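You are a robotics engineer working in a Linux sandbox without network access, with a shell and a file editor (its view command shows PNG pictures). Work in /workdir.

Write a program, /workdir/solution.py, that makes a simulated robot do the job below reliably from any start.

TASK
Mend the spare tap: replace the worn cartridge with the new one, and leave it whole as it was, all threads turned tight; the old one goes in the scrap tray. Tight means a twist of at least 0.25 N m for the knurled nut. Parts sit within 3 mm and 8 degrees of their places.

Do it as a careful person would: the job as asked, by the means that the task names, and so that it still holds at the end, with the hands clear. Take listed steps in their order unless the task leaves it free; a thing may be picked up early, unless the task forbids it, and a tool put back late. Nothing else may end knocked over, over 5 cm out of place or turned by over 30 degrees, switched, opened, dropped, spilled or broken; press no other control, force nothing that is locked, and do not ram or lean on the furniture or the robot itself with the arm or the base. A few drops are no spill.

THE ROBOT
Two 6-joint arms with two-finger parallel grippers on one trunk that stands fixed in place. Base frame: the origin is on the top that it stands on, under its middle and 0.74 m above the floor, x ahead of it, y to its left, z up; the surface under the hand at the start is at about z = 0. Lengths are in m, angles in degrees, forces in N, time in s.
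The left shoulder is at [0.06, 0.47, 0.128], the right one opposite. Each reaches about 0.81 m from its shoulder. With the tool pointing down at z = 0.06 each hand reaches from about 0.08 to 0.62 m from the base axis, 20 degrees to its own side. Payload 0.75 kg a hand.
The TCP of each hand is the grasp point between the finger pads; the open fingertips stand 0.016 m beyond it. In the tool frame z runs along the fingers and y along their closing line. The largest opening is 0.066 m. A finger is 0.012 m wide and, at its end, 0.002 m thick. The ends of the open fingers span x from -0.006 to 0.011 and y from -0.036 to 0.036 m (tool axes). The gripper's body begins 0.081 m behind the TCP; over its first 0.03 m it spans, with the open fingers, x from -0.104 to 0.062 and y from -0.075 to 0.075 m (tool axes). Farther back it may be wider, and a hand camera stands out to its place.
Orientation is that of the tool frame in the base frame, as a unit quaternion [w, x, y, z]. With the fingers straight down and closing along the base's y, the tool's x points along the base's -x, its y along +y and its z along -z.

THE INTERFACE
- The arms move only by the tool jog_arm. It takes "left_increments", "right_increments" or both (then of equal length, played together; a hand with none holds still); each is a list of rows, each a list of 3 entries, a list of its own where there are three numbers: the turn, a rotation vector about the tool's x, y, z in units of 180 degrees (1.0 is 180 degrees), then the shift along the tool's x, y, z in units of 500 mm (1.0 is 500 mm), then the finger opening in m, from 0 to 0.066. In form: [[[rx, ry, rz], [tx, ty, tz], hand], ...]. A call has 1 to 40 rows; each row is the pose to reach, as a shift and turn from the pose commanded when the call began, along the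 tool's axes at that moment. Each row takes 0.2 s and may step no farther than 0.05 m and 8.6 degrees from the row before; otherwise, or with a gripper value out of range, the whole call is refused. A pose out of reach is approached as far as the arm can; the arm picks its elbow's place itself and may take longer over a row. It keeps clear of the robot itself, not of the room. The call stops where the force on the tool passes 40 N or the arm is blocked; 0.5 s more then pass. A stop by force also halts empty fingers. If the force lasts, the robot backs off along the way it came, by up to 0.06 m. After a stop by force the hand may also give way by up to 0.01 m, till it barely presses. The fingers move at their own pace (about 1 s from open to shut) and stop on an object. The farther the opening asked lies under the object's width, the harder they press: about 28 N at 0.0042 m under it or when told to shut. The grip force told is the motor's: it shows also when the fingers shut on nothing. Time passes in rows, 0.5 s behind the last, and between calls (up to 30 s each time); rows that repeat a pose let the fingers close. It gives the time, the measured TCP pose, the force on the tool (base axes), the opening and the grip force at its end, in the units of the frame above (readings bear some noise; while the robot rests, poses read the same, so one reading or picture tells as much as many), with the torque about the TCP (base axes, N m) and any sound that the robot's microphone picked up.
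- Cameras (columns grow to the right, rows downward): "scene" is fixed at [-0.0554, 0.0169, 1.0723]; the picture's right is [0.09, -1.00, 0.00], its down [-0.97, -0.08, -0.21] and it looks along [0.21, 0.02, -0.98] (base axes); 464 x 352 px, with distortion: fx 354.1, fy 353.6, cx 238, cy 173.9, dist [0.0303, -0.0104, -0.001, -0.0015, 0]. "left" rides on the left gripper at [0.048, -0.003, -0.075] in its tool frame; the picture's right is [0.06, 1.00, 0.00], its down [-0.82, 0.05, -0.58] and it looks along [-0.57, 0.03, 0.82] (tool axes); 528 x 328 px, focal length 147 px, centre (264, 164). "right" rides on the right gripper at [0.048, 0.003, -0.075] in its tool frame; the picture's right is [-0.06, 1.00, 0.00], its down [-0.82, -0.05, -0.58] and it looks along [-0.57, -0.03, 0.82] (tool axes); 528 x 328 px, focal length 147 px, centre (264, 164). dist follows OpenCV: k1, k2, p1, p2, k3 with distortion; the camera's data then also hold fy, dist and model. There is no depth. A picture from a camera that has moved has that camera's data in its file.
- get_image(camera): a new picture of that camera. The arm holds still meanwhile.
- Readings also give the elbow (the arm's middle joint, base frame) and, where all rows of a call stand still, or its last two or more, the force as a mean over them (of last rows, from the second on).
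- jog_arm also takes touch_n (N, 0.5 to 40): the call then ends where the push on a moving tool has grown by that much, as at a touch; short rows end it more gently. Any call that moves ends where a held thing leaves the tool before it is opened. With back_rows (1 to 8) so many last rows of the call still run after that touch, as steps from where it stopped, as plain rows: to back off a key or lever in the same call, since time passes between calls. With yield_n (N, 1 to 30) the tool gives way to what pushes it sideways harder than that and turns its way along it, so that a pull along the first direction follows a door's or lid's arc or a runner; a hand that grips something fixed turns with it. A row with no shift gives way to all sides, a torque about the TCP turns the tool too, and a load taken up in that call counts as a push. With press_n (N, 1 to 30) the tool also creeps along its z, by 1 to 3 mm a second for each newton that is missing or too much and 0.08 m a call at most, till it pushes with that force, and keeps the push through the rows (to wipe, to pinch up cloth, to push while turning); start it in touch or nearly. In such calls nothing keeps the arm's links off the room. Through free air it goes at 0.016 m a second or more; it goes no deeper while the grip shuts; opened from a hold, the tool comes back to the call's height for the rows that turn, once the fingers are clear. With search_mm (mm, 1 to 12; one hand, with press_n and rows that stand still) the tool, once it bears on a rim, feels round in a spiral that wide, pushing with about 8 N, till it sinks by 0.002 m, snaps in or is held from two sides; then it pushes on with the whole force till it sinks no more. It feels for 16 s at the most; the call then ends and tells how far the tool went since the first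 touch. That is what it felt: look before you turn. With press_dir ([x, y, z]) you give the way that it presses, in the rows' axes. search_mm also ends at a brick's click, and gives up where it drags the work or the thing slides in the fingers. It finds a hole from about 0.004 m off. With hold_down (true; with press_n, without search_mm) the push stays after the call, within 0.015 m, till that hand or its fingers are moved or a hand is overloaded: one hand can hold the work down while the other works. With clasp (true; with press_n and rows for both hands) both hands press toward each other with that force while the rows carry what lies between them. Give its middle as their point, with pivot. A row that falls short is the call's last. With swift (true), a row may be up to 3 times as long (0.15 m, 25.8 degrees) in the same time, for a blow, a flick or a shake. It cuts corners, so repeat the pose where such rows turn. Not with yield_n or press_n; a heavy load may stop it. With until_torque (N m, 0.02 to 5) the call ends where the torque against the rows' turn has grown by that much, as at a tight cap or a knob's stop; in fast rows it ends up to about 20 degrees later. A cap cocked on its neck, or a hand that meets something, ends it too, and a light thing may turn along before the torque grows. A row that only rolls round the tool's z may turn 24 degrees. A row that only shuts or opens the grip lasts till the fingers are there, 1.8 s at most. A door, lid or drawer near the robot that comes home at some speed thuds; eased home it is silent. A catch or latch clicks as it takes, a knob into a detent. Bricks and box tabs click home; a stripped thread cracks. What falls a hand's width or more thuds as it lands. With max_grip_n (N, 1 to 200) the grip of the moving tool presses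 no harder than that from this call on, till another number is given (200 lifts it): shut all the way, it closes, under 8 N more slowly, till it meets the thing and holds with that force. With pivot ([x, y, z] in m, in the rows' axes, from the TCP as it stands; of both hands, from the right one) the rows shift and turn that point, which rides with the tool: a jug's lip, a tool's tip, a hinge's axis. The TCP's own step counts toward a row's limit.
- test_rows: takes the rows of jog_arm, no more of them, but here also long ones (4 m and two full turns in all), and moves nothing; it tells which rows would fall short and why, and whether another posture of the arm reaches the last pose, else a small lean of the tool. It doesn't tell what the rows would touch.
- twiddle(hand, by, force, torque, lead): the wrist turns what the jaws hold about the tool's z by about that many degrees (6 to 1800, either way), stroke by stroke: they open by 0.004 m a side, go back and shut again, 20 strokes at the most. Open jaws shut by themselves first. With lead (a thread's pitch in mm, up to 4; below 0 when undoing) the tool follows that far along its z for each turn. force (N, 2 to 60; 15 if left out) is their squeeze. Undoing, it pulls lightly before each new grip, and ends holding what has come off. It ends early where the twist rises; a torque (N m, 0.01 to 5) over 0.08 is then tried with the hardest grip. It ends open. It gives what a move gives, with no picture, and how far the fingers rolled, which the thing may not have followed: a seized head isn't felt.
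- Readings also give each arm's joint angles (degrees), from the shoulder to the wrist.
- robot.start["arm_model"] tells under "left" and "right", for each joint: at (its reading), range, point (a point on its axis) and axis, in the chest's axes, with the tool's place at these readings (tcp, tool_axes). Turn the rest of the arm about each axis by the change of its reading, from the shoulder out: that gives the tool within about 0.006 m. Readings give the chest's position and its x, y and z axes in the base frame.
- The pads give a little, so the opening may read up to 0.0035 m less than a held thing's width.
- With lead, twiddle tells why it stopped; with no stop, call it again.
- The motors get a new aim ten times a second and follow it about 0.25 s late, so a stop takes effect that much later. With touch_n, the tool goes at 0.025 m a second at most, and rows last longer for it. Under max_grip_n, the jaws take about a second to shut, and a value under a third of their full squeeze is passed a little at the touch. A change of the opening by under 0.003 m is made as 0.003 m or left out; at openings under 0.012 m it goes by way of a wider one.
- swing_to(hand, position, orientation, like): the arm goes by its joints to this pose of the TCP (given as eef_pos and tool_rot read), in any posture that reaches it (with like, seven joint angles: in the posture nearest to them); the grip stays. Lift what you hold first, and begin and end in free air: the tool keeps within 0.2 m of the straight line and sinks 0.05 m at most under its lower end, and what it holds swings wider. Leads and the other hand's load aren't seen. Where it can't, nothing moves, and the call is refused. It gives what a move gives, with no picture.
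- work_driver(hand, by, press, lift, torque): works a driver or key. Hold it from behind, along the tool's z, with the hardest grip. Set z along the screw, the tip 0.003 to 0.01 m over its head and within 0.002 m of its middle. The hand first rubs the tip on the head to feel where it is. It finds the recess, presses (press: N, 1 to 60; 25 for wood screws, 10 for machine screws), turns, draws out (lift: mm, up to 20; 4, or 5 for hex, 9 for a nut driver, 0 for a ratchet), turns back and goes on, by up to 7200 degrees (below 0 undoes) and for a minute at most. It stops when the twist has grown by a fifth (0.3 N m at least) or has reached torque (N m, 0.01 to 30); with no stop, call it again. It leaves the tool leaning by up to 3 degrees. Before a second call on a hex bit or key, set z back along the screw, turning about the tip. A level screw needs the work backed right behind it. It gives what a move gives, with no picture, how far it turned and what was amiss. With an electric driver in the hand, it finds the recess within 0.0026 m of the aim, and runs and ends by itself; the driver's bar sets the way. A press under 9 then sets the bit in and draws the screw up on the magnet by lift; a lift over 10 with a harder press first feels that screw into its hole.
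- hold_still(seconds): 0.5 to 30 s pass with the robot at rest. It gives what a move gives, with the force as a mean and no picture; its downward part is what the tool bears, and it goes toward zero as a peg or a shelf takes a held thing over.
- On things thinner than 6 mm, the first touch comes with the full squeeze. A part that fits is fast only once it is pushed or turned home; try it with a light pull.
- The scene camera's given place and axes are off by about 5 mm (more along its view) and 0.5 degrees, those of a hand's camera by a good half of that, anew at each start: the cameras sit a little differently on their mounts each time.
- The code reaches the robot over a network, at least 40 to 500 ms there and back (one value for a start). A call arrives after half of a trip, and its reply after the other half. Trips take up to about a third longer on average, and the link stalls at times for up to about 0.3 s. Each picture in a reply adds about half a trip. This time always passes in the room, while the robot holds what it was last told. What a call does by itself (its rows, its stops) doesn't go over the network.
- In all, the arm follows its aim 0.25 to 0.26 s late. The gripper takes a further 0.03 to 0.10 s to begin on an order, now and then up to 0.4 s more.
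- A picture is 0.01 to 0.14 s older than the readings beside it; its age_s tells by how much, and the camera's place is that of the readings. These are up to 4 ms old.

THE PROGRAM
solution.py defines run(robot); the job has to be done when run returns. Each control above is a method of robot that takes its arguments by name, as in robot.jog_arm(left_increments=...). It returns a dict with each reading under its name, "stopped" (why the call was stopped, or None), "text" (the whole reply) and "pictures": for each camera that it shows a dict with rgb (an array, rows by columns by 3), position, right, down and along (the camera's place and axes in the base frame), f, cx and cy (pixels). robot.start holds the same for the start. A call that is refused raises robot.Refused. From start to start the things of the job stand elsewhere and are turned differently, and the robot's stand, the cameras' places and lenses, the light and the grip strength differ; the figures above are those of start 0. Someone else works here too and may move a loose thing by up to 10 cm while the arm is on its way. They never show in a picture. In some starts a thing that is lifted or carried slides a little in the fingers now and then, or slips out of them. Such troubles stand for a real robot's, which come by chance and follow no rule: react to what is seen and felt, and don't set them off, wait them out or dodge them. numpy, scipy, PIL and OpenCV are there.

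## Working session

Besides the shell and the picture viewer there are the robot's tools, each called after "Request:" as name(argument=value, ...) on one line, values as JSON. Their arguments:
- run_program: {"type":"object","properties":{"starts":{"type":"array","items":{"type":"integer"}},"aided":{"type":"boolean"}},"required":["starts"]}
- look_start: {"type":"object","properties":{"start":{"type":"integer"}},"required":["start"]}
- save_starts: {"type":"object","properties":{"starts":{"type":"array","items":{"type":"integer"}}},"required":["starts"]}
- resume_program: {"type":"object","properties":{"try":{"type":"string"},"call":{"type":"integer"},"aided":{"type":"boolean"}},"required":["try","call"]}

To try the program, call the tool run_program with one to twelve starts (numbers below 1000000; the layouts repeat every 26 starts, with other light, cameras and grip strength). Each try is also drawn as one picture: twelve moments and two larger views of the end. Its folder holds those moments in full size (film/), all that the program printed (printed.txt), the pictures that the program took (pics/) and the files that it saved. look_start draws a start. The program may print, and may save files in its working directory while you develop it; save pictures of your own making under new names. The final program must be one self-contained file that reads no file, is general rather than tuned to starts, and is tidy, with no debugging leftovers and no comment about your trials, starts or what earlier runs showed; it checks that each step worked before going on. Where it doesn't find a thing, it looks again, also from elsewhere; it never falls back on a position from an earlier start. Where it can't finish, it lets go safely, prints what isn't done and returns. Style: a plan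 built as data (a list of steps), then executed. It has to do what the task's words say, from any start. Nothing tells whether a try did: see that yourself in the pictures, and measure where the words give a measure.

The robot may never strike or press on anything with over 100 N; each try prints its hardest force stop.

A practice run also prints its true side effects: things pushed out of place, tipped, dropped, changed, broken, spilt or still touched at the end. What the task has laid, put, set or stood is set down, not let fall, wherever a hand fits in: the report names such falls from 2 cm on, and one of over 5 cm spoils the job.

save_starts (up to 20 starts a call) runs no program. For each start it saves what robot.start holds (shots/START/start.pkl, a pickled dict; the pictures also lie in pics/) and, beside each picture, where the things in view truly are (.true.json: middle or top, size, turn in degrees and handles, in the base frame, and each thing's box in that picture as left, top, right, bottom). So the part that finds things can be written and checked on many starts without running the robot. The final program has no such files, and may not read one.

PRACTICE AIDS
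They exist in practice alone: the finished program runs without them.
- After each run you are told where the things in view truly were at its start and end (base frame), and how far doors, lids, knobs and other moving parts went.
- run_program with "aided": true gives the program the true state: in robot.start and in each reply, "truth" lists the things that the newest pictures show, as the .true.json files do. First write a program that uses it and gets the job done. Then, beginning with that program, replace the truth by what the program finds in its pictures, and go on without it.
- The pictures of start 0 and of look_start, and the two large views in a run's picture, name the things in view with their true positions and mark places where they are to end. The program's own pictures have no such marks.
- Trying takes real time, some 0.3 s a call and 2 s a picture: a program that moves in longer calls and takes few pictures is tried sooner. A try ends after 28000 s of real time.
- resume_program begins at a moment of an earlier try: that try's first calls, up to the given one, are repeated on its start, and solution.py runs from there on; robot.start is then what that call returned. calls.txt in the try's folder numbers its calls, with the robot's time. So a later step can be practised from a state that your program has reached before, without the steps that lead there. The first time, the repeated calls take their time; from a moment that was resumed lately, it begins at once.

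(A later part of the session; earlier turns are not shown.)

```bash
cd /workdir && cat src/c_vision.py
```

```text
# ---------------------------------------------------------------- pictures

Fit = namedtuple('Fit', 'support pose')
CELL = .003
TABLE = np.stack(np.meshgrid(np.arange(-.03, .55, CELL), np.arange(-.6, .6, CELL), [0], indexing='ij'), -1)[:, :, 0]
MIDDLE = (TABLE[..., 0] > 0) & (TABLE[..., 0] < .4) & (abs(TABLE[..., 1]) < .45)


def best(fits):
    return max(fits, key=lambda fit: fit.support)


def alike(difference):
    """Whether two colours differ by no more than grain and shade do."""
    return ((difference > [-.13, -.07, -.047]) & (difference < [.12, .09, .06])).all(-1)


def cells_of(points):
    return np.rint((points - TABLE[0, 0])[:, :2] / CELL).astype(np.int32)


class View:
    """A picture as planes of coolness, redness, yellowness and light, and its camera's pose."""

    def __init__(self, picture):
        red, green, blue = cv2.split(cv2.GaussianBlur(picture['rgb'].astype(np.float32), (0, 0), .6))
        self.planes = np.dstack([(blue - red) / (blue + red + 12), (red - green) / (red + green + 12),
                                 (green - blue) / (green + blue + 12), np.sqrt((red + green + blue) / 765)])
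        axes = np.column_stack([picture['right'], picture['down'], picture['along']])
        self.camera = pose(Rotation.from_matrix(axes).as_matrix(), picture['position'])
        self.focal = picture['f']
        self.middle = np.array([picture['cx'], picture['cy']]) - .5
        self.hidden = np.zeros(red.shape, np.uint8)

    def project(self, place, points):
        """Pixels and depths of points that are given in the frame place."""
        local = carried(inverse(self.camera) @ place, points)
        depth = np.maximum(local[..., 2:], .004)
        return self.focal * local[..., :2] / depth + self.middle, depth

    def sample(self, pixels):
        flat = pixels.reshape(-1, pixels.shape[-2], 2).astype(np.float32)
        values = cv2.remap(self.planes, flat[..., 0], flat[..., 1], cv2.INTER_LINEAR, borderMode=cv2.BORDER_REPLICATE)
        return values.reshape(pixels.shape[:-1] + (4,))

    def visible(self, pixels, hidden):
        height, width = hidden.shape
        shown = (pixels > 2).all(-1) & (pixels < [width - 3, height - 3]).all(-1)
        column, row = np.rint(pixels[shown]).astype(int).T
        shown[shown] = hidden[row, column] == 0
        return shown

    def hide(self, place, solids, hidden=None):
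        """Leaves what lies behind these solids out of the fits to come."""
        hidden = self.hidden if hidden is None else hidden
        for solid in solids:
            hull = cv2.convexHull(np.rint(self.project(place, solid.corners)[0]).astype(np.int32))
            cv2.fillConvexPoly(hidden, hull, 1)
            cv2.polylines(hidden, [hull], True, 1, 2)

    def edges(self, place, solids, gap=2.):
        """Points on the model's visible edges: position, pixel, outward normal and contrast."""
        hidden = self.hidden.copy()
        found = [(np.zeros((0, 3)), np.zeros((0, 2)), np.zeros((0, 2)), np.zeros((0, 5)))]
        for solid in reversed(solids):
            lines = list(solid.lines)
            if solid.outline:
                hull = cv2.convexHull(self.project(place, solid.corners)[0].astype(np.float32), returnPoints=False)
                lines.append((solid.corners[np.r_[hull[:, 0], hull[0]]], solid.outline))
            for line, contrast in lines:
                start, depth = self.project(place, line)
                run = np.diff(start, axis=0)
                length = np.linalg.norm(run, axis=1) + 1e-9
                passed = np.r_[0, np.cumsum(length)]
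                along = np.arange(gap / 2, min(passed[-1], 4000), gap)
                side = np.searchsorted(passed, along) - 1
                share = ((along - passed[side]) / length[side])[:, None]
                pixels = start[side] + run[side] * share
                share = share * depth[side] / (share * depth[side] + (1 - share) * depth[side + 1])
                points = line[side] * (1 - share) + line[side + 1] * share
                sense = np.sign(cv2.contourArea(start.astype(np.float32), oriented=True))
                normals = run[side][:, ::-1] * [sense, -sense] / length[side, None]
                shown = self.visible(pixels, hidden)
                found.append((points[shown], pixels[shown], normals[shown], np.tile(contrast, (shown.sum(), 1))))
            self.hide(place, [solid], hidden)
        return [np.concatenate(column) for column in zip(*found)]

    def strength(self, pixels, normals, contrast):
        """How much the picture looks like the wanted edge at these pixels."""
        step = (self.sample(pixels - .8 * normals) - self.sample(pixels + .8 * normals)) * contrast[..., :4]
        return np.where(contrast[..., 4], step.sum(-1), np.linalg.norm(step, axis=-1))

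    def nearest_edge(self, pixels, normals, contrast, reach):
        """The distance along each normal to the likeliest edge, and that edge's weight."""
        steps = np.arange(-reach - .5, reach + .51, .25)
        values = self.strength(pixels[:, None] + normals[:, None] * steps[:, None], normals[:, None], contrast[:, None])
        middle = values[:, 2:-2]
        peaks = (middle >= values[:, 1:-3]) & (middle > values[:, 3:-1]) & (middle > 0)
        best = np.argmax(peaks * middle * np.exp(-.5 * (steps[2:-2] / reach) ** 2), 1)
        rows = np.arange(len(best))
        before, top, behind = (values[rows, best + k] for k in (0, 2, 4))
        finer = np.clip(.25 * (before - behind) / np.minimum(before - 2 * top + behind, -1e-6), -.3, .3)
        return steps[best + 2] + finer, peaks[rows, best] * np.clip(top / .4, 0, 1) ** 2

    def slide(self, place, solids, reach):
        """Slides the model level by up to reach: its best score and pose."""
        points, _, normals, contrast = self.edges(place, solids, 3.)
        if len(points) < 12:
            return Fit(0., place)
        few = slice(None, None, 1 + len(points) // 120)
        points, normals, contrast = carried(place, points[few]), normals[few], contrast[few]
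        stride = self.project(np.eye(4), points)[1].mean() / self.focal
        span = np.arange(-round(reach / stride), round(reach / stride) + 1) * stride
        moves = np.stack(np.meshgrid(span, span, [0]), -1).reshape(-1, 1, 3)
        pixels = self.project(np.eye(4), points + moves)[0]
        values = np.clip(self.strength(pixels, normals, contrast) / .6, -.3, 1)
        scores = np.where(self.visible(pixels, self.hidden), values, .2).mean(1)
        return Fit(scores.max(), shift(*moves[np.argmax(scores), 0]) @ place)

    def fit(self, place, solids, spread, pivot, expected=None, reaches=(3, 2, 1.5, 1.5)):
        """Fits a pose to the edges; spread is how far it may shift and turn (about pivot) from expected."""
        def moved(change):
            return shift(*change[:3]) @ turn(change[3:], pivot) @ expected

        expected = place if expected is None else expected
        spread = np.asarray(spread, float)
        offset = place @ inverse(expected)
        change = np.r_[carried(offset, pivot) - pivot, turn_of(offset)]
        for reach in reaches:
            points, pixels, normals, contrast = self.edges(moved(change), solids)
            if len(points) < 12:
                return Fit(0., expected)
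            misses, weights = self.nearest_edge(pixels, normals, contrast, reach)
            slopes = np.column_stack([((self.project(moved(change + nudge), points)[0] - pixels) * normals).sum(1)
                                      for nudge in np.diag(spread) / 1000]) * 1000
            step = np.zeros(6)
            for softness in (1., .6, .4, .3, .3):
                trust = weights / (1 + ((misses - slopes @ step) / (reach * softness)) ** 2)
                step = np.linalg.solve(slopes.T @ (slopes * trust[:, None]) + np.eye(6),
                                       slopes.T @ (trust * misses) - change / spread)
            change = change + step * spread
        agreeing = np.sqrt(weights) * (abs(misses - slopes @ step) < .8)
        return Fit(agreeing.mean(), moved(change))

    def tints(self, points):
        """The colours that show at those of the points which are in sight."""
        pixels = self.project(np.eye(4), points)[0]
        return self.sample(pixels)[self.visible(pixels, self.hidden), :3]

    def from_above(self, height):
        """The picture laid on a level plane over the table, each plane less the wood's; and where it shows."""
        pixels, depth = self.project(shift(z=height), TABLE)
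        shown = self.visible(pixels, self.hidden) & (depth[..., 0] > .02)
        planes = self.sample(pixels)
        warm = shown & (planes[..., 0] < -.1) & (planes[..., 1] < .25)
        if not warm.any():
            raise Trouble('the table does not show')
        return planes - np.median(planes[warm], 0), shown

    def patch(self, tint, size, height, yaws):
        """The rectangle on the table that stands out most by its tint: its score and pose."""
        planes, shown = self.from_above(height)
        colour = np.clip(planes @ tint[:4] + tint[4], 0, 1) * shown
        fits = []
        for yaw in yaws:
            means = []
            for kernel in footprint(size, yaw), footprint(np.add(size, .04), yaw) - footprint(size, yaw):
                seen = cv2.filter2D(shown.astype(float), -1, kernel, borderType=cv2.BORDER_CONSTANT)
                means.append(cv2.filter2D(colour, -1, kernel, borderType=cv2.BORDER_CONSTANT)
                             / np.maximum(seen, .9 * kernel.sum()))
            scores = (means[0] - means[1]) * MIDDLE
            fits.append(Fit(scores.max(), standing(TABLE[np.unravel_index(np.argmax(scores), scores.shape)], yaw)))
        return best(fits)


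class Table:
    """Where the wood is bare, and where something grey and large may stand up from it."""

    def __init__(self):
        self.bare, self.grey = np.zeros((2,) + TABLE.shape[:2], bool)

    def note(self, view):
        planes, shown = view.from_above(0)
        tints = cv2.GaussianBlur(planes, (0, 0), 1.5)[..., :3]
        coolness, _, _, light = np.moveaxis(view.sample(view.project(np.eye(4), TABLE)[0]), -1, 0)
        sunlit = (light > .9) & (coolness < -.04)
        self.bare |= shown & (alike(tints) | sunlit)
        self.grey |= shown & (tints[..., 1] < .03) & (tints[..., 2] < -.047)

    def block(self, place):
        """Takes a place out of use."""
        self.bare &= np.linalg.norm((TABLE - place[:3, 3])[..., :2], axis=-1) > .025

    def tall(self, tap):
        """Where something large stands behind the tap."""
        behind = self.grey & ~self.bare & (TABLE[..., 0] > tap[0, 3] + .08)
        return cv2.morphologyEx(behind.astype(np.uint8), cv2.MORPH_OPEN, np.ones((12, 12)))

    def room(self, part, tap, things, margin):
        """Where the part could stand with room for the fingers and the gripper's body."""
        free = self.bare.astype(np.uint8)
        for place, solids in things:
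            for solid in placed(place, solids):
                cv2.fillConvexPoly(free, cv2.convexHull(cells_of(solid.corners)[:, ::-1].copy()), 0)
        ahead, aside = (np.add([.016, .027], max(part.width, .03) / 2 + margin) / CELL).astype(int)
        behind = int((.095 + margin) / CELL) if part is HANDLE else ahead
        free = cv2.erode(free, np.ones((behind + ahead, 2 * aside)), anchor=(aside, behind))
        offset = TABLE - tap[:3, 3]
        shadowed = cv2.dilate(self.tall(tap), np.ones((17, 63)), anchor=(31, 0))
        return (free > shadowed) & (np.linalg.norm(offset, axis=-1) > .135) & (offset[..., 0] > -.03)

    def spot(self, arm, part, tap, things):
        """The place to park a part, on the arm's side of the tap and near to it; None if there is none."""
        out = np.linalg.norm((TABLE - arm.shoulder)[..., :2], axis=-1)
        aside = TABLE[..., 1] * arm.outward
        handy = (out > .25) & (out < .5) & (TABLE[..., 0] < .46) & (aside < .43) & (aside > tap[1, 3] * arm.outward)
        for margin in .008, .003, -.003:
            spots = TABLE[handy & self.room(part, tap, things, margin)]
            if len(spots):
                return shift(*spots[np.argmin(np.linalg.norm(spots - tap[:3, 3], axis=1))])
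        return None


def footprint(size, yaw=0.):
    """A turned rectangle as a mask with the table's grid."""
    span = np.arange(-44, 45) * CELL
    local = carried(turn(-UP * yaw), np.stack(np.meshgrid(span, span, [0], indexing='ij'), -1)[:, :, 0])
    return (abs(local[..., :2]) <= np.divide(size, 2)).all(-1).astype(float)


def fit_tap(view, guess, mounted, reach, yaws=(0,), rise=.004):
    """Fits the tap: first its plate, then its top, whose offset from the plate tells its lean."""
    model = tap_model(mounted)
    plate, top = only(model, 'plate'), only(model[:3]) + model[3:]
    place = best(view.slide(guess @ turn(UP * yaw), plate, reach) for yaw in yaws).pose
    place = view.fit(place, plate, [.01, .01, rise / 4, .3, .3, 5], place[:3, 3], reaches=(4, 3, 2)).pose
    fits = []
    for start in place, shift(z=-rise) @ place, shift(z=rise) @ place:
        aside = (view.slide(start, top, min(reach, .016)).pose - start)[:3, 3]
        leaning = turn(np.degrees(np.cross(UP, aside) / .14), start[:3, 3]) @ start
        fits.append(view.fit(leaning, model, [.01, .01, rise / 4, 4, 4, 4], carried(place, UP * .14)))
    return best(fits)


def along_sight(view, place, rise):
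    """The pose that is higher by rise and shows at the same place of the picture."""
    sight = view.camera[:3, 3] - place[:3, 3]
    return shift(*sight * rise / sight[2]) @ place


def fit_near(view, guesses, part, reach, lean):
    """Slides a part's model from each guess, and fits those that come out best."""
    starts = sorted((view.slide(guess, part.solids, reach) for guess in guesses), key=lambda fit: -fit.support)
    spread = [.003, .003, .002 if len(guesses) > 1 else .0003, lean, lean, 4 if part.keyed else .01]
    return best(view.fit(place, part.solids, spread, carried(place, UP * part.height / 2), reaches=(2, 1.5, 1.5))
                for _, place in starts[:4])


def fit_loose(view, guess, part, reach, yaws=(0,)):
    """Fits a part that stands free, some millimetres higher or lower than guessed."""
    return fit_near(view, [along_sight(view, guess, rise) @ turn(UP * yaw)
                           for rise in (-.006, -.003, 0, .003, .006) for yaw in yaws], part, reach, 1.5)


def fit_hanging(view, seat, part):
    """Fits a part that has fallen on to the tap."""
    tilts = [(0, 0, 0), (12, 0, 0), (-12, 0, 0), (0, 12, 0), (0, -12, 0)]
    return fit_near(view, [seat @ shift(z=rise) @ turn(tilt) for rise in np.arange(0, part.entry + .006, .004)
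                           for tilt in tilts], part, .004, 4.)


def fit_held(view, tool, hold, part):
    """Fits a part that is in the fingers: as it was taken, or slid down or swung round their closing line."""
    guess = tool @ hold
    pivot = carried(tool, UP * .009)
    firm = fit_near(view, [guess], part, .005, .3)
    moved = fit_near(view, [shift(z=-slid) @ turn(tool[:3, 1] * swing, pivot) @ guess
                            for slid in np.arange(-.006, .02, .003) for swing in (-12, -6, 0, 6, 12)], part, .005, 2.)
    change = moved.pose @ inverse(firm.pose)
    far = abs((moved.pose - firm.pose)[2, 3]) > .004 or np.linalg.norm(turn_of(change)[:2]) > 8
    return moved if part is NEW or far and moved.support > firm.support + .08 else firm


def likely_places(view, centre, part, floor):
    """Where round centre a part may stand, the likeliest first; floor gives the height of the ground."""
    span = np.arange(-.15, .151, .05)
    tiles = [shift(x, y) @ centre for x in span for y in span]
    yaws = range(0, 360, 15) if part is HANDLE else (0,)
    starts = [best(view.slide(standing([*tile[:2, 3], height], yaw), part.solids, .027) for yaw in yaws)
              for tile in tiles for height in floor(tile, .03)]
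    fits = [fit_near(view, [place], part, .003, 1.) for _, place in sorted(starts, key=lambda fit: -fit.support)[:10]]
    return sorted(fits, key=lambda fit: -fit.support)


def rib_of(view, place):
    """How red the rib of a cartridge at place shows, and the cartridge's pose by it."""
    rib = np.array([[-.0165, y, z] for y in (-.001, .001) for z in np.arange(.016, .033, .002)])
    facing = bearing(view.camera[:3, 3], place[:3, 3])
    poses = [standing(place[:3, 3], facing + yaw) for yaw in range(-70, 71)]
    red = view.sample(np.array([view.project(option, rib)[0] for option in poses]))[..., 1].mean(1)
    red = red - np.median(red)
    weights = np.clip(red - red.max() / 2, 0, None)
    return Fit(red.max(), poses[round(np.average(np.arange(len(poses)), weights=weights + 1e-9))])
```

```bash
cd /workdir && cat src/d_arm.py dev/hook.py
```

```text
# ---------------------------------------------------------------- arms

OPEN = .066
TOUCH = 5.5  # N: more than the joints' friction shows
TUG = 11.
CRUISE = .24
TUCKED = .16  # near the shoulder, a higher hand would swing the elbow out over the table's edge


class Arm:
    """One arm with its hand and camera.

    The hand truly leans against what the motors read, and the camera sits a little off its given
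    place. Both are measured in pictures, and pose is the reading with that lean put right.
    """

    def __init__(self, robot, side):
        start = robot.start
        self.robot, self.side = robot, side
        self.outward = 1 if side == 'left' else -1
        self.model = start['arm_model'][side]
        self.shoulder = np.add(start['chest position'], self.model['point'][1])
        joints = [self.model['point'][k] for k in (1, 3, 5)] + [self.model['tcp']]
        self.lengths = np.linalg.norm(np.diff(joints, axis=0), axis=1)
        self.lean, self.leaning = np.eye(3), True
        self.opening = OPEN
        self.part = self.hold = self.level = None
        self.note(start)
        view = View(start['pictures'][side])
        view.camera = self.given_mount = inverse(self.reading) @ view.camera
        model = fingers(self.width)
        found = view.fit(view.slide(np.eye(4), model, .007).pose, model, [.0025] * 3 + [.3] * 3,
                         view.camera[:3, 3], np.eye(4), (5, 3, 2, 1.5))
        self.mount = inverse(found.pose) @ self.given_mount

    def note(self, reply):
        w, x, y, z = reply[f'{self.side}_tool_rot']
        self.reading = pose(Rotation.from_quat([x, y, z, w]).as_matrix(), reply[f'{self.side}_eef_pos'])
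        self.width = reply[f'{self.side}_width']
        self.force = np.array(reply[f'{self.side}_force'])
        self.twist = reply[f'{self.side}_ft_torque'][2]
        self.angles = np.array(reply[f'{self.side}_joint angles'])
        self.reply = reply

    @property
    def pose(self):
        return pose(self.lean @ self.reading[:3, :3], self.reading[:3, 3])

    @property
    def height(self):
        return self.reading[2, 3]

    def look(self):
        view = View(self.robot.get_image(camera=self.side)['pictures'][self.side])
        self.reading = view.camera @ inverse(self.given_mount)
        view.camera = self.pose @ self.mount
        view.hide(self.pose, fingers(self.width))
        return view

    def rows(self, changes):
        return {f'{self.side}_increments': [[(turn_of(change) / 180).tolist(), (change[:3, 3] * 2).tolist(), self.opening]
                                            for change in changes]}

    def changes(self, targets):
        return [inverse(self.reading) @ pose(self.lean.T @ target[:3, :3], target[:3, 3]) for target in targets]

    def play(self, changes, **options):
        """Runs rows, given as changes of the tool frame; tells whether they were stopped."""
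        self.note(self.robot.jog_arm(**self.rows(changes), **options))
        stopped = self.reply['stopped'] or ''
        if self.part and self.reply[f'{self.side}_grip_force'] < 5:
            self.note(self.robot.hold_still(seconds=1))
        if self.part and (self.width < self.part.width - .005 or 'left the tool' in stopped):
            slip, self.part = Slip(self.part, self.pose @ self.hold), None
            self.grip(OPEN)
            raise slip
        return bool(stopped)

    def wrist(self, place):
        """Where the wrist is, seen from the shoulder, with the tool at place."""
        return carried(place, -UP * self.lengths[2]) - self.shoulder

    def spans(self, place):
        """Whether the arm is long enough for a pose without being stretched out."""
        return np.linalg.norm(self.wrist(place)) < sum(self.lengths[:2]) - .012

    def within(self, place):
        """The nearest pose to place that the arm is long enough for."""
        while not self.spans(place):
            place = shift(*-.01 * self.wrist(place)[:2]) @ place
        return place

    def move(self, *waypoints, pace=.03, **options):
        """Goes straight from waypoint to waypoint, by at most pace a row."""
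        targets = [self.pose]
        for waypoint in waypoints:
            start = targets[-1]
            change = inverse(start) @ waypoint
            count = math.ceil(max(np.linalg.norm(change[:3, 3]) / pace, np.linalg.norm(turn_of(change)) / 8, 1))
            targets += [between(start, waypoint, (row + 1) / count) for row in range(count)]
        changes = [np.eye(4)] + self.changes(targets[1:])
        return any(self.play([inverse(changes[first]) @ change for change in changes[first + 1:first + 41]], **options)
                   for first in range(0, len(changes) - 1, 40))

    def travel(self, target):
        """Goes over everything on the table and comes down to target; the joints' slack is then taken up."""
        def above(place, least):
            tucked = np.linalg.norm(self.wrist(place)[:2]) < .31
            return shift(z=max(TUCKED if tucked else CRUISE, least) - place[2, 3]) @ place

        first, last = above(self.pose, self.height), above(target, target[2, 3] + .012)
        middle = between(first, last, .5)
        way = [first, shift(z=max(CRUISE - middle[2, 3], 0)) @ middle, last]
        if apart(first, last) < .04:
            way = [shift(z=max(self.height - target[2, 3], .012)) @ target]
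        if self.move(*way) or self.move(target):
            raise Trouble(f'the {self.side} arm was stopped on its way')

    def grip(self, opening):
        self.opening = opening
        self.play([np.eye(4)])

    def lower(self, target, feel=0., play=.05):
        """Sinks to target, or by up to feel beyond it; tells whether something held the tool up.

        The last stretch is steered from the wrist, whose joints have the least slack, by at most play.
        """
        steered = np.zeros(3)
        while (left := self.height - target[2, 3] + feel) > .001:
            now = self.pose
            miss, roll = (target - now)[:3, 3] * [.7, .7, 0], turn_of(target @ inverse(now)) * .7
            miss = np.clip(steered + miss, -play, play) - steered
            steered += miss
            if left > .02 + feel and play > .01:
                aim = shift(*miss - UP * min((left - feel) / 3, .012)) @ turn(roll, now[:3, 3]) @ now
            else:
                swing = np.degrees(np.cross(now[:3, 2], miss) / self.lengths[2])
                aim = (shift(z=-np.clip(left / 2, .0015, .003)) @ turn(swing, carried(now, -UP * self.lengths[2]))
                       @ turn(UP * roll[2] * (play > .01), now[:3, 3]) @ now)
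            if self.move(aim) or self.force[2] > TOUCH:
                return True
        return False

    def rise(self, height, clear=.02):
        """Goes straight up to a height, steering till it has risen by clear; tells whether it came free."""
        start = self.pose
        for _ in range(8):
            if self.height < start[2, 3] + clear:
                self.move(shift(*(start - self.pose)[:2, 3] * .7, .007) @ self.pose)
                if self.force[2] < -TUG:
                    return False
        return not self.move(raised(start, height), pace=.012)

    def ease(self):
        """Takes the push off the tool."""
        for _ in range(8):
            if self.force[2] > TOUCH:
                self.move(shift(z=np.clip(self.force[2] / 6000, .0015, .004)) @ self.pose)

    def press(self, force, **options):
        """Pushes straight down."""
        self.play([np.eye(4)] * 3, press_n=force, press_dir=(-self.pose[2, :3]).tolist(), **options)

    def roll(self, degrees, advance=0., pace=8., **options):
        """Rolls the tool about its own axis, and shifts it along that axis."""
        count = max(math.ceil(abs(degrees) / pace), 1)
        return self.play([shift(z=advance * share) @ turn(UP * degrees * share)
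                          for share in np.arange(1, count + 1) / count], **options)

    def wind(self, angle):
        """Rolls the wrist to this angle from the middle of its range."""
        sense = np.sign(np.dot(self.model['axis'][6], self.model['tool_axes'][2]))
        self.roll(angle - sense * self.angles[6], pace=23.)

    def straighten(self, place):
        """Takes the hand's lean from a thing that must stand upright; gives that thing's pose put right."""
        correction = turn(lean_of(place), self.reading[:3, 3])
        self.lean = correction[:3, :3] @ self.lean
        self.leaning = np.linalg.norm(lean_of(place)) > 1.5
        return correction @ place



import pickle, time, base64, zlib, traceback
np.set_printoptions(precision=1, suppress=True, linewidth=220, floatmode='fixed')
LOGF = open('log.txt', 'w')
def log(*a): print(*a, file=LOGF, flush=True)
CALLS = []
class Spy:
    def __init__(s, robot, n=0): s.r = robot; s.n = n; s.start = robot.start; s.Refused = robot.Refused; s.pic = None; s.truth = None; s.clock = 0
    def __getattr__(s, name):
        def call(**kw):
            s.n += 1; r = getattr(s.r, name)(**kw); s.kw = {k: v for k, v in kw.items() if 'increments' not in k}
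            if name == 'get_image': s.pic = r['pictures'][kw['camera']]; s.truth = r.get('truth')
            if name in ('jog_arm', 'hold_still'): CALLS.append((s.n, {k: v[-1] if 'increments' in k else v for k, v in kw.items()}, {k: v for k, v in r.items() if k not in ('pictures', 'truth')}))
            if name == 'test_rows': log('  #%d test' % s.n, r['text'][:200])
            s.clock = r.get('clock', s.clock)
            return r
        return call
def brief(a, tag=''):
    L = a.reply; h = a.side; P = a.pose
    extra = [l for l in L['text'].split('\n') if not l.startswith(('left_', 'right_', 'chest', 'clock', 'right joints', 'left joints', 'stops so far'))]
    log('  #%d %.0fs %s%s' % (a.robot.n, L['clock'], h[0], tag), P[:3, 3] * 1000, 'yaw %.1f' % yaw_of(P @ inverse(pointing_down())), 'lean', lean_of(P @ turn([180, 0, 0]))[:2], 'F', L[h + '_force'], 'Tz', L[h + '_ft_torque'][2], 'w %.1f' % (L[h + '_width'] * 1000), 'g', L[h + '_grip_force'], a.robot.kw or '', extra or '')
_note = Arm.note
def note(a, r):
    _note(a, r)
    if hasattr(a, 'mount'): brief(a)
Arm.note = note
_look = Arm.look
JOB = [None]
PARTS = {p.name: p for p in STACK + [WORN, NEW]}; PARTS['loose'] = LOOSE_NUT
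def pname(p): return 'loose' if p is LOOSE_NUT else p.name
def state(job):
    d = {k: v for k, v in job.__dict__.items() if k not in ('robot', 'left', 'right', 'main', 'table', 'mounted')}
    d['main'] = job.main.side; d['mounted'] = [pname(p) for p in job.mounted]; d['table'] = {k: np.packbits(v) for k, v in job.table.__dict__.items()}
    for h in ('left', 'right'): d[h] = {k: (pname(v) if k == 'part' and v else v) for k, v in getattr(job, h).__dict__.items() if k not in ('robot', 'reply')}
    return d
def restore(robot, d):
    job = Job.__new__(Job); job.__dict__.update(d); job.robot = robot
    for h in ('left', 'right'):
        a = Arm.__new__(Arm); a.level = None; a.__dict__.update(d[h]); a.robot = robot; a.part = PARTS.get(a.part); setattr(job, h, a)
    job.main = getattr(job, d['main']); job.mounted = [PARTS[n] for n in d['mounted']]; job.table = Table()
    for k, v in d['table'].items(): setattr(job.table, k, np.unpackbits(v)[:TABLE[..., 0].size].reshape(TABLE.shape[:2]).astype(bool))
    return job
LAST = {}
def look(a):
    v = _look(a); s = a.robot; LAST['arm'] = a
    pickle.dump(dict(pic=s.pic, truth=s.truth, side=a.side, pose=a.pose, mount=a.mount, width=a.width, state=state(JOB[0]) if JOB[0] else None), open('v%03d.pkl' % s.n, 'wb'))
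    log('  #%d look' % s.n, '; '.join('%s %s y%s t%s' % (t['name'].split()[-1] if 'cartridge' not in t['name'] else t['name'].split()[0], [round(x * 1000) for x in t['centre']], t.get('yaw'), t.get('tilt')) for t in s.truth or [] if 'centre' in t and t['name'].split()[-1] not in ('leaflet', 'napkin', 'basket') and t['name'] != 'parts tray'))
    return v
Arm.look = look
def logged(name):
    f = globals()[name]
    def g(*a, **k):
        r = f(*a, **k); P = r.pose
        log('     %s %.2f' % (name, r.support), P[:3, 3] * 1000, 'yaw %.1f' % yaw_of(P), 'lean', lean_of(P)[:2], *(['top', carried(P, UP * .15) * 1000, 'armlean', turn_of(pose(LAST['arm'].lean))[:2]] if name == 'fit_tap' else []))
        FITS.append((LAST['arm'].robot.n, name, P, r.support, [x.name for x in a if isinstance(x, Part)])); pickle.dump(FITS, open('fits.pkl', 'wb'))
        return r
    globals()[name] = g
FITS = []
for _n in [n for n in globals() if n.startswith(('fit_', 'rib_'))]: logged(_n)
RESUME = None; UNTIL = 99; EXTRA = None
def run(robot):
    first = 0
    if RESUME:
        n, first, d = pickle.loads(zlib.decompress(base64.b64decode(RESUME))); robot = Spy(robot, n); job = restore(robot, d)
    else:
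        robot = Spy(robot); job = Job(robot)
    JOB[0] = job
    try:
        for number, step in list(enumerate(PLAN))[first:UNTIL]:
            log('== step %d at call %d: %s' % (number, robot.n, step.words)); pickle.dump((robot.n, number, state(job)), open('s%02d.pkl' % number, 'wb'))
            for attempt in range(3):
                try:
                    step.action(job, *step.arguments); break
                except Trouble as t:
                    log('!! TROUBLE', t); print('step %d #%d: %s' % (number, robot.n, t))
            else:
                print('GAVE UP'); break
        pickle.dump((robot.n, min(UNTIL, len(PLAN)), state(job)), open('s%02d.pkl' % min(UNTIL, len(PLAN)), 'wb'))
        if EXTRA: EXTRA(job)
    except Exception:
        log(traceback.format_exc()); print(traceback.format_exc()[-900:])
    pickle.dump((CALLS, robot.start.get('arm_model')), open('calls.pkl', 'wb'))
    print('END', robot.n)
```

```bash
cd /workdir && cat src/e_job.py | head -420
```

```text
# ---------------------------------------------------------------- the job

Mark = namedtuple('Mark', 'name tint size height yaws least')
PLATE = Mark('tap', (5, 0, 0, 0, -1.1), (.12, .15), .015, range(-42, 43, 6), .15)
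SCRAP = Mark('scrap tray', (0, 5, 0, 0, -.5), (.13, .11), .015, range(-45, 46, 15), .3)
FRESH = Mark('new cartridge', (5, 0, 0, 0, -1.5), (.03, .03), .02, [0], .15)
PAD = np.array([.0025, 0, .009])  # the point of the tool that is to lie on a gripped part's axis
TIPS = .017
HOVER = .228
SURE = .4
CERTAIN = .52
TIGHT = .46  # N m: the twist asked for, the wrist's own friction and a margin
STROKE = 300
NUDGES = [(0, 0), (.0015, 0), (-.0015, 0), (0, .0015), (0, -.0015)]


def grasp(place, height, yaw=0., pitch=0.):
    """The tool's pose for gripping a part that stands at place, at a height over its foot."""
    return place @ shift(z=height) @ pointing_down(yaw, pitch) @ shift(*-PAD)


def upright(place):
    return standing(place[:3, 3], yaw_of(place))


def opening_for(part):
    return min(part.width + .02, OPEN)


class Job:
    """What is known of the tap and the loose things, and the steps of the repair."""

    def __init__(self, robot):
        self.left, self.right = Arm(robot, 'left'), Arm(robot, 'right')
        self.main = self.right
        self.mounted = [WORN] + STACK
        self.tap = None
        self.places = {}
        self.table = Table()
        self.turned = self.misses = 0

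    # -------------------------------------------- the room

    def other(self, arm):
        return self.left if arm is self.right else self.right

    def nearer(self, place):
        return self.left if place[1, 3] > 0 else self.right

    def clear(self, arm):
        """Takes a hand out of the way."""
        home = shift(.3, .39 * arm.outward, .28) @ pointing_down()
        if np.linalg.norm((home - arm.pose)[:3, 3]) > .03:
            arm.travel(home)

    def things(self, but=None):
        """The poses and solids of the tap and of the loose parts."""
        return [(self.tap, tap_model(self.mounted))] + [(place, PARTS[name].solids) for name, place in self.places.items()
                                                        if not but or name != but.name]

    def floor(self, place, doubt=0.):
        """The heights that the ground may have round a place: the table's, or that of the tap's plate."""
        plate = BODY[0].corners.max(0)
        outside = (abs(carried(inverse(self.tap), place[:3, 3])[:2]) - plate[:2]).max()
        return [.002] * int(outside >= -doubt) + [plate[2]] * int(outside < doubt)

    def is_free(self, tool, opening, part):
        """Whether the hand can come down to this pose without meeting anything known, but for part."""
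        points = carried(tool, hand(opening))
        for place, solids in self.things(part):
            local = carried(inverse(place), points)
            for solid in solids:
                low, high = solid.corners.min(0), solid.corners.max(0)
                beneath = (local[:, :2] > low[:2] - .004).all(1) & (local[:, :2] < high[:2] + .004).all(1)
                if (beneath & (local[:, 2] < high[2] - .004)).any():
                    return False
        leaning_back = np.clip(cells_of(points - points[:, 2:] * [.5, 0, 0]), 0, np.subtract(TABLE.shape[:2], 1))
        return not self.table.tall(self.tap)[tuple(leaning_back[points[:, 2] < .26].T)].any()

    def pitch_for(self, arm, yaw):
        """How far a hand has to swing its fingers ahead to reach over the tap."""
        for pitch in range(0, 55, 5):
            if arm.spans(raised(self.tap @ pointing_down(yaw, pitch), CRUISE + .01)):
                return pitch
        raise Trouble(f'the tap is out of the {arm.side} arm\'s reach')

    # -------------------------------------------- looking

    def look(self, arm):
        """Takes a picture; a part in the fingers is measured in it, and then left out."""
        view = arm.look()
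        if arm.part:
            found = fit_held(view, arm.pose, arm.hold, arm.part)
            if found.support > SURE:
                arm.hold = inverse(arm.pose) @ found.pose
            view.hide(arm.pose @ arm.hold, arm.part.solids)
        return view

    def sightings(self, mark, outlooks):
        """Looks for a patch of colour from one outlook after the other."""
        for arm, x, y in outlooks:
            self.clear(self.other(arm))
            arm.travel(shift(x, y, .27) @ pointing_down(0, -8))
            view = self.look(arm)
            if mark is not PLATE:
                view.hide(self.tap, [Solid('plate', box((-.08, .08), (-.095, .095), (0, .02)))] + BODY[1:])
            found = view.patch(mark.tint, mark.size, mark.height, mark.yaws)
            if found.support > mark.least:
                yield found.pose

    def find_tap(self):
        outlooks = [(self.right, .28, -.12), (self.left, .28, .12), (self.right, .2, -.22), (self.left, .36, .16)]
        for guess in self.sightings(PLATE, outlooks):
            arm = self.nearer(guess)
            self.clear(self.other(arm))
            arm.travel(arm.within(shift(guess[0, 3], guess[1, 3], .25) @ pointing_down()))
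            found = fit_tap(arm.look(), guess, self.mounted, .05, np.arange(-48, 49, 6) - yaw_of(guess))
            if found.support > SURE:
                self.tap = arm.straighten(found.pose)
                self.main = self.nearer(self.tap)
                return
        raise Trouble('the tap is not to be seen')

    def over_tap(self, arm, yaw=0., pitch=0.):
        """Brings a hand to where its camera shows the whole tap."""
        self.clear(self.other(arm))
        hover = arm.within(raised(self.tap @ turn(UP * yaw) @ shift(-.004 * pitch) @ pointing_down(0, pitch), HOVER))
        change = inverse(hover) @ arm.pose
        if np.linalg.norm(change[:3, 3]) > .008 or np.linalg.norm(turn_of(change)) > 2:
            arm.travel(hover)

    def see_tap(self, arm, yaw=0., pitch=0.):
        """Measures the tap, and the hand's lean by it; gives the picture."""
        reaches = iter([.012, .03, .12])
        reach = next(reaches)
        for _ in range(6):
            self.over_tap(arm, yaw, pitch)
            view = self.look(arm)
            guess, rise = (self.tap, .004) if arm.level is None else (raised(self.tap, arm.level), .0002)
            leans = (-5, 0, 5) if arm.leaning else (0,)
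            found = best(fit_tap(view, turn((x, y, 0), arm.pose[:3, 3]) @ guess, self.mounted, reach,
                                 range(-30, 31, 6) if reach > .1 else (0,), rise) for x in leans for y in leans)
            if found.support < CERTAIN:
                reach = next(reaches, reach)
                continue
            before, self.tap = self.tap, arm.straighten(found.pose)
            view.camera = arm.pose @ arm.mount
            if apart(before, self.tap) < .012 and not arm.leaning:
                return view
            reach = .012
        raise Trouble('the tap does not look as it should')

    def map_table(self, arm=None, outlooks=((.24, .25, -8), (.35, .29, 0))):
        arm = arm or self.main
        for x, y, pitch in outlooks:
            arm.travel(shift(x, y * arm.outward, .28) @ pointing_down(0, pitch))
            view = self.look(arm)
            view.hide(self.tap, tap_model(self.mounted))
            self.table.note(view)

    def look_down(self, arm, part, place, height, yaw=0.):
        """Takes a picture from over a place, with all that is known but this part left out."""
        self.clear(self.other(arm))
        tool = arm.within(standing([*place[:2, 3], height], yaw) @ pointing_down())
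        while not self.is_free(shift(z=-.025) @ tool, OPEN, part):
            tool = arm.within(shift(z=.02) @ tool)
        arm.travel(tool)
        view = arm.look()
        for known, solids in self.things(part):
            view.hide(known, [solid for solid in solids if solid.name != 'plate'])
        return view

    def has_washer(self, view, place):
        """Whether the dark washer lies at place: a cartridge's top is blue or beige."""
        return abs(np.median(view.tints(carried(place, circle(.0135, WASHER.height)))[:, 0])) < .13

    def find_on_tap(self, arm, part):
        """The pose of a part that has fallen on to the tap, or None."""
        self.over_tap(arm, *self.approach(arm, part))
        view = arm.look()
        found = fit_hanging(view, self.tap @ shift(z=part.seat), part)
        there = found.support > CERTAIN and (part is not WASHER or self.has_washer(view, found.pose))
        return found.pose if there else None

    def candidates(self, arm, part):
        """Where a part may have got to, seen from over its last place and from round the tap."""
        last = self.places[part.name]
        around = [self.tap @ shift(x, y * arm.outward) for x, y in ((0, .12), (-.08, 0), (0, -.12), (.1, .3), (-.05, .3))]
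        for centre in [last] + around:
            view = self.look_down(arm, part, shift(-.06) @ centre, .2)
            yield from [place for support, place in likely_places(view, centre, part, self.floor)[:3] if support > SURE]

    def find_loose(self, arm, part, guess):
        """Looks closely at a place; gives the picture and the part's pose, or None."""
        view = self.look_down(arm, part, guess, .12)
        found = fit_loose(view, guess, part, .018, (-10, 0, 10) if part is HANDLE else (0,))
        return (view, upright(found.pose)) if found.support > CERTAIN else None

    # -------------------------------------------- taking and setting down

    def approach(self, arm, part):
        """The hand's yaw and pitch at the tap for a part."""
        yaw = {NEW.name: -90, WORN.name: bearing(arm.shoulder, self.tap[:3, 3]) - yaw_of(self.tap)}.get(part.name)
        return (0, 0) if yaw is None else (yaw, self.pitch_for(arm, yaw))

    def take(self, arm, part, place, tool, opening, feel=0.):
        """Comes down on a part and grips it; with feel, the fingertips first find what it stands on."""
        arm.opening = opening
        if arm.lower(tool, feel):
            if arm.height > tool[2, 3] + .005 + feel / 3:
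                arm.rise(arm.height + .05)
                raise Trouble(f'the fingers met something on their way to the {part.name}')
            place = shift(z=arm.height - tool[2, 3]) @ place
            arm.ease()
        arm.grip(0.)
        if abs(arm.width - part.width + .001) > .003:
            arm.grip(min(max(arm.width + .018, opening), OPEN))
            arm.rise(arm.height + .05)
            raise Trouble(f'the fingers did not get the {part.name}')
        arm.part, arm.hold = part, inverse(arm.pose) @ place
        arm.hold[1, 3] -= carried(arm.hold, UP * part.grip)[1]
        self.places.pop(part.name, None)
        return place

    def pull(self, arm, part, place, feel=0.):
        """Lifts a part off the tap; gives where it was found."""
        tool = grasp(standing(carried(place, UP * part.grip), yaw_of(self.tap)), 0, *self.approach(arm, part))
        arm.opening = .037 if part is RING else opening_for(part)
        if apart(tool, arm.pose) > .015:
            arm.travel(raised(tool, max(HOVER, tool[2, 3] + .03)))
        place = self.take(arm, part, place, tool, arm.opening, feel)
        if self.mounted and self.mounted[-1].name == part.name:
            self.mounted.pop()
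        if not arm.rise(HOVER + .01, part.entry):
            arm.lower(tool, .005)
            self.release(arm)
            self.mounted.append(PARTS[part.name])
            raise Trouble(f'the {part.name} does not come off')
        return place

    def release(self, arm, height=HOVER):
        arm.ease()
        part, arm.part = arm.part, None
        top = (arm.pose @ arm.hold)[2, 3] + part.height
        arm.grip(opening_for(part))
        arm.rise(height, top + TIPS - arm.height)

    def set_down(self, arm, place):
        """Stands the held part at place, by touch."""
        part, target = arm.part, place @ inverse(arm.hold)
        arm.travel(shift(z=.05) @ target)
        self.look(arm)
        target = raised(target, max((place @ inverse(arm.hold))[2, 3], TIPS))
        if not arm.lower(target, .02) or arm.height > target[2, 3] + .012:
            arm.rise(arm.height + .05, 0)
            self.table.block(place)
            raise Trouble(f'the {part.name} does not come to rest where it should')
        foot = (arm.pose @ arm.hold)[:3, 3]
        self.places[part.name] = standing([*foot[:2], place[2, 3]], yaw_of(arm.pose @ arm.hold))
        self.release(arm, max(arm.height + .05, part.height + .04))

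    def park(self, arm):
        """Stands the held part on a free spot of the table."""
        for outlooks in (), ((.24, .25, -8), (.35, .29, 0)), ((.3, .15, 0), (.3, .4, 0)):
            self.map_table(arm, outlooks)
            spot = self.table.spot(arm, arm.part, self.tap, self.things())
            if spot is not None:
                return self.set_down(arm, spot)
        raise Trouble(f'there is no room for the {arm.part.name}')

    def grasps(self, arm, part, place, view):
        """The hand's yaws and pitches with which a standing part can be taken, the best first."""
        around = np.vstack([circle(max(part.width, .03) / 2 + gap, 0) for gap in (.008, .016, .024)])
        view.hide(place, part.solids)
        ground = np.median(view.tints(carried(place, around)), 0)
        landing = box(np.linspace(-.012, .012, 7), np.outer([-1, 1], part.width / 2 + np.arange(.004, .026, .003)).flat, [0])
        turns = (0, 180) if part is HANDLE else range(-180, 180, 90) if part is NEW else range(-180, 180, 15)
        usual_yaw, usual_pitch = self.approach(arm, part) if part is NEW else (0, 0)
        options = []
        for yaw in turns:
            clutter = np.sum(~alike(view.tints(carried(place @ turn(UP * yaw), landing)) - ground)) / len(landing)
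            for pitch in {usual_pitch, 0, 20, 35, -20}:
                tool = grasp(place, self.grip_height(part), yaw, pitch)
                if arm.spans(shift(z=.05) @ tool) and self.is_free(tool, opening_for(part), part):
                    twisted = abs(wrapped(yaw_of(place) + yaw - bearing(arm.shoulder, place[:3, 3])))
                    cost = (max(clutter - .06, 0) * 400 * (part.height < .05) + abs(wrapped(yaw - usual_yaw)) / 10
                            + (pitch != usual_pitch) * (30 + abs(pitch)) + max(twisted - 150, 0) * 10)
                    options.append((cost, yaw, pitch))
        return [option[1:] for option in sorted(options)]

    def grip_height(self, part):
        """Where a standing part is gripped: a cartridge from its top, all else with the fingertips on the ground."""
        return part.grip if part.height > .05 else TIPS - PAD[2]

    def pick(self, arm, part, view, place):
        """Takes a standing part; tells whether it is held as it has to be at the tap."""
        if part is NEW:
            place = self.rib_at(arm, view, place)
        elif part is not HANDLE:
            place = standing(place[:3, 3])
        options = self.grasps(arm, part, place, view)
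        if not options:
            raise Trouble(f'there is no way to take the {part.name}')
        yaw, pitch = options[self.misses // 2 % len(options)]
        if not part.keyed:
            place, yaw = place @ turn(UP * yaw), 0
        height = self.grip_height(part)
        arm.opening = opening_for(part)
        arm.travel(shift(z=part.height - height + .035) @ grasp(place, height, yaw, pitch))
        found = fit_loose(arm.look(), place, part, .008)
        if found.support < SURE:
            raise Trouble(f'the {part.name} is not where it was seen')
        place = standing(found.pose[:3, 3], yaw_of(found.pose if part is HANDLE else place))
        self.take(arm, part, place, grasp(place, height, yaw, pitch), arm.opening, .009 * (height < part.grip + .005 < .03))
        arm.move(shift(z=.05) @ arm.pose, pace=.012)
        return (yaw, pitch) == (self.approach(arm, part) if part is NEW else (0, 0))

    def rib_at(self, arm, view, place):
        """The new cartridge's pose by its rib, which is looked for from several sides."""
        for yaw in -30, -120, 60, None:
            rib = rib_of(view, place)
            if rib.support > .1 or yaw is None:
                break
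            view = self.look_down(arm, NEW, place, .125, yaw)
            place = fit_loose(view, place, NEW, .012).pose
        if rib.support < .1:
            raise Trouble('the new cartridge\'s rib is not to be seen')
        return rib.pose

    def fetch(self, arm, part):
        """Takes a loose part, wherever it has got to; tells whether it is held as it has to be at the tap."""
        last = self.places[part.name]
        arm.opening = OPEN
        seen = apart(last, self.tap) > .05 and self.find_loose(arm, part, raised(last, self.floor(last)[0]))
        if not seen and (place := self.find_on_tap(arm, part)) is not None:
            self.pull(arm, part, place)
            return True
        seen = seen or next(filter(None, (self.find_loose(arm, part, guess) for guess in self.candidates(arm, part))), None)
        if not seen:
            raise Trouble(f'the {part.name} is not to be seen')
        self.places[part.name] = seen[1]
        return self.pick(arm, part, *seen)

    # -------------------------------------------- taking apart

    def get(self, arm, part):
        """Takes the topmost part from the tap, or from where it has fallen."""
        if part.name in self.places:
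            self.fetch(arm, part)
        elif not arm.part:
            self.see_tap(arm, *self.approach(arm, part))
            seat = self.mounted[-1].seat
            place = self.pull(arm, part, self.tap @ shift(z=seat), .006 if part is RING else 0.)
            if part is RING:
                arm.level = place[2, 3] - seat

    def take_off(self, part):
        if self.mounted[-1] is NUT is part:
            self.undo_nut()
        self.get(self.main, part)
        self.park(self.main)

    def around_nut(self, arm):
        self.see_tap(arm)
        arm.opening = OPEN
        if arm.lower(self.tap @ shift(z=NUT.seat + .013 + PAD[2]) @ pointing_down()):
            arm.rise(HOVER)
            raise Trouble('the fingers met something on their way to the nut')

    def grip_nut(self, arm, angle):
        """Takes a new grip on the nut, with the wrist wound to this angle."""
        if arm.opening < OPEN:
            arm.grip(OPEN)
        arm.wind(angle)
        arm.grip(0.)
        if abs(arm.width - NUT.width) > .003:
            self.leave_nut(arm)
            raise Trouble('the fingers did not get the nut')

    def leave_nut(self, arm):
        arm.grip(OPEN)
        arm.wind(0)
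        arm.rise(HOVER)

    def undo_nut(self):
        arm = self.main
        self.around_nut(arm)
        for _ in range(5):
            self.grip_nut(arm, STROKE / 2)
            arm.roll(-STROKE, -PITCH * STROKE / 360)
        self.leave_nut(arm)
        self.mounted[-1], self.turned = LOOSE_NUT, 0

    def find_tray(self):
        arm = self.right
        tray = next(self.sightings(SCRAP, [(arm, .21, -.24), (arm, .28, -.3), (arm, .26, -.14)]), None)
        if tray is None:
            raise Trouble('the scrap tray is not to be seen')
        return tray

    def scrap(self):
        arm = self.right
        tray = self.find_tray()
        if not self.is_scrapped(tray):
            self.get(arm, WORN)
            way = (tray[:3, 3] - arm.shoulder) * [1, 1, 0]
            tool = inverse(arm.hold)
            further = np.clip(.24 + .2 * np.linalg.norm(tool[:2, 2]) - np.linalg.norm(way), 0, .025)
            yaw = bearing(arm.shoulder, tray[:3, 3]) - bearing(tool[:3, 1], -tool[:3, 1]) - 90
            self.set_down(arm, standing(tray[:3, 3] + UP * .004 + way / np.linalg.norm(way) * further, yaw))
            if not self.is_scrapped(self.find_tray()):
                raise Trouble('the worn cartridge is not in the scrap tray')

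    def is_scrapped(self, tray):
        """Whether the worn cartridge is seen in the tray."""
        last = self.places.get(WORN.name)
        if last is None or apart(last, tray) > .045:
            return False
        return bool(self.find_loose(self.right, WORN, raised(last, .004)))
```

```bash
cd /workdir && cat src/e_job.py | tail -n +421
```

```text
    # -------------------------------------------- rebuilding

    def find_new(self):
        arm = self.left
        self.see_tap(arm, *self.approach(arm, NEW))
        for guess in self.sightings(FRESH, [(arm, .22, .2), (arm, .2, .12), (arm, .24, .3)]):
            found = fit_loose(self.look_down(arm, NEW, guess, .125, -30), raised(guess, .004), NEW, .025)
            if found.support > SURE:
                self.places[NEW.name] = upright(found.pose)
                return
        raise Trouble('the new cartridge is not to be seen')

    def aim(self, arm, part):
        """Brings the held part over the tap and measures both; gives the tool's pose with the part seated."""
        seat = shift(z=part.seat)
        arm.travel(raised(self.tap @ seat @ inverse(arm.hold), CRUISE if part is NEW else HOVER))
        view, model = self.look(arm), tap_model(self.mounted)
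        spread = [.003, .003, .001 if arm.level is None else .0001, .5, .5, 1]
        found = view.fit(view.slide(self.tap, model, .006).pose, model, spread, carried(self.tap, UP * .14))
        if found.support < SURE:
            self.see_tap(arm, *self.approach(arm, part))
            raise Trouble('the tap is not where it was')
        if part is not DOME:  # which hides the tap's top
            self.tap = shift(*carried(found.pose, UP * .14) - carried(self.tap, UP * .14)) @ self.tap
        return self.tap @ seat @ inverse(arm.hold)

    def seat(self, arm, part, target):
        """Feels the held part down to its seat; tells whether it got there."""
        def home():
            return arm.height < target[2, 3] + part.slack

        if not arm.lower(shift(z=part.entry) @ target):
            arm.lower(target, .007, .002)
        if not home() and part in (NEW, LOOSE_NUT, HANDLE) and arm.height < target[2, 3] + part.entry + .008:
            arm.press(8., search_mm=4)
            for yaw in (4, -8, 12, -16, 8) if part.keyed else ():
                if not home():
                    arm.move(turn(UP * yaw, (arm.pose @ arm.hold)[:3, 3]) @ arm.pose)
                    arm.lower(target, .007, 0.)
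        return home()

    def put_on(self, part):
        arm = self.left if part is NEW else self.main
        if self.mounted[-1:] != [part]:
            if not arm.part:
                if arm.leaning or arm is not self.eye:
                    self.see_tap(arm, *self.approach(arm, part))
                if not self.fetch(arm, part):
                    self.park(arm)
                    if not self.fetch(arm, part):
                        self.park(arm)
                        raise Trouble(f'the {part.name} cannot be taken as it has to be held')
            for nudge in NUDGES:
                if self.seat(arm, part, self.aim(arm, part) @ shift(*nudge)):
                    break
                arm.rise(HOVER, part.entry / 2)
            else:
                self.park(arm)
                raise Trouble(f'the {part.name} does not go on')
            self.mounted.append(part)
            self.release(arm)
        self.check_top(arm)

    def check_top(self, arm):
        """Looks whether the topmost part is on its seat."""
        part = self.mounted[-1]
        try:
            view = self.see_tap(arm, *self.approach(arm, part))
            model = only(tap_model(self.mounted), part.solids[0].name)
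            found = view.fit(self.tap, model, [.0007, .0007, .0007, .1, .1, 3], carried(self.tap, UP * .15), reaches=(2, 1.5))
            there = self.has_washer(view, self.tap @ shift(z=part.seat)) if part is WASHER else found.support > .45
        except Trouble:
            there = False
        if not there:
            self.places[self.mounted.pop().name] = self.tap
            raise Trouble(f'the {part.name} is not on its seat')

    def do_up_nut(self):
        arm = self.main
        self.around_nut(arm)
        for _ in range(9):
            self.grip_nut(arm, -STROKE / 2)
            start = arm.angles[6]
            snug = arm.roll(STROKE, PITCH * STROKE / 360, until_torque=.12)
            self.turned += abs(arm.angles[6] - start)
            if snug and self.tighten(arm):
                break
        else:
            self.leave_nut(arm)
            raise Trouble('the knurled nut does not get tight')
        self.leave_nut(arm)
        self.mounted[-1] = NUT

    def tighten(self, arm):
        """Turns the nut on by small steps; tells whether the twist got there."""
        self.grip_nut(arm, -60)
        for _ in range(25):
            arm.play([turn(UP * 3)] * 2)
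            if arm.twist > TIGHT:
                return True
        return False

    def snap_dome(self):
        arm = self.main
        arm.grip(.03)
        self.see_tap(arm)
        heard = ''
        if arm.lower(self.tap @ shift(z=DOME.seat + DOME.height + TIPS) @ pointing_down() @ shift(-PAD[0]), .006):
            for force in 15, 20, 25, 30, 30:
                if 'snap' not in heard:
                    arm.press(force)
                    heard += arm.reply['text']
        arm.ease()
        arm.rise(HOVER)
        if 'snap' not in heard:
            raise Trouble('the dome cover does not snap home')

    # -------------------------------------------- going through the plan

    def attempt(self, step):
        """Carries out a step, anew after each mishap; tells whether it is done."""
        for self.misses in range(8):
            try:
                step.action(self, *step.arguments)
                return True
            except Trouble as trouble:
                print(f'{step.words}: {trouble}')
                if isinstance(trouble, Slip):
                    self.places[trouble.part.name] = upright(trouble.place)
        return False

    def stand_back(self):
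        """Puts down what is still held and takes both hands clear."""
        for arm in self.left, self.right:
            if arm.part:
                self.attempt(Step(f'put down the {arm.part.name}', lambda job: arm.part and job.park(arm)))
            self.attempt(Step('stand back', Job.clear, [arm]))


Step = namedtuple('Step', 'words action arguments', defaults=((),))
PLAN = [Step('find the tap', Job.find_tap),
        Step('look for room on the table', Job.map_table),
        Step('take off the mixer handle', Job.take_off, [HANDLE]),
        Step('take off the dome cover', Job.take_off, [DOME]),
        Step('take off the limiter ring', Job.take_off, [RING]),
        Step('undo the knurled nut', Job.undo_nut),
        Step('take off the knurled nut', Job.take_off, [NUT]),
        Step('take off the thrust washer', Job.take_off, [WASHER]),
        Step('put the worn cartridge in the scrap tray', Job.scrap),
        Step('find the new cartridge', Job.find_new),
        Step('put in the new cartridge', Job.put_on, [NEW]),
        Step('put on the thrust washer', Job.put_on, [WASHER]),
        Step('put on the knurled nut', Job.put_on, [LOOSE_NUT]),
        Step('turn the knurled nut tight', Job.do_up_nut),
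        Step('put on the limiter ring', Job.put_on, [RING]),
        Step('put on the dome cover', Job.put_on, [DOME]),
        Step('push the dome cover home', Job.snap_dome),
        Step('put on the mixer handle', Job.put_on, [HANDLE])]


def run(robot):
    job = Job(robot)
    left = list(PLAN)
    while left and job.attempt(left[0]):
        left.pop(0)
    job.stand_back()
    print('Not done: ' + '; '.join(step.words for step in left) if left else 'The tap is mended.')
```

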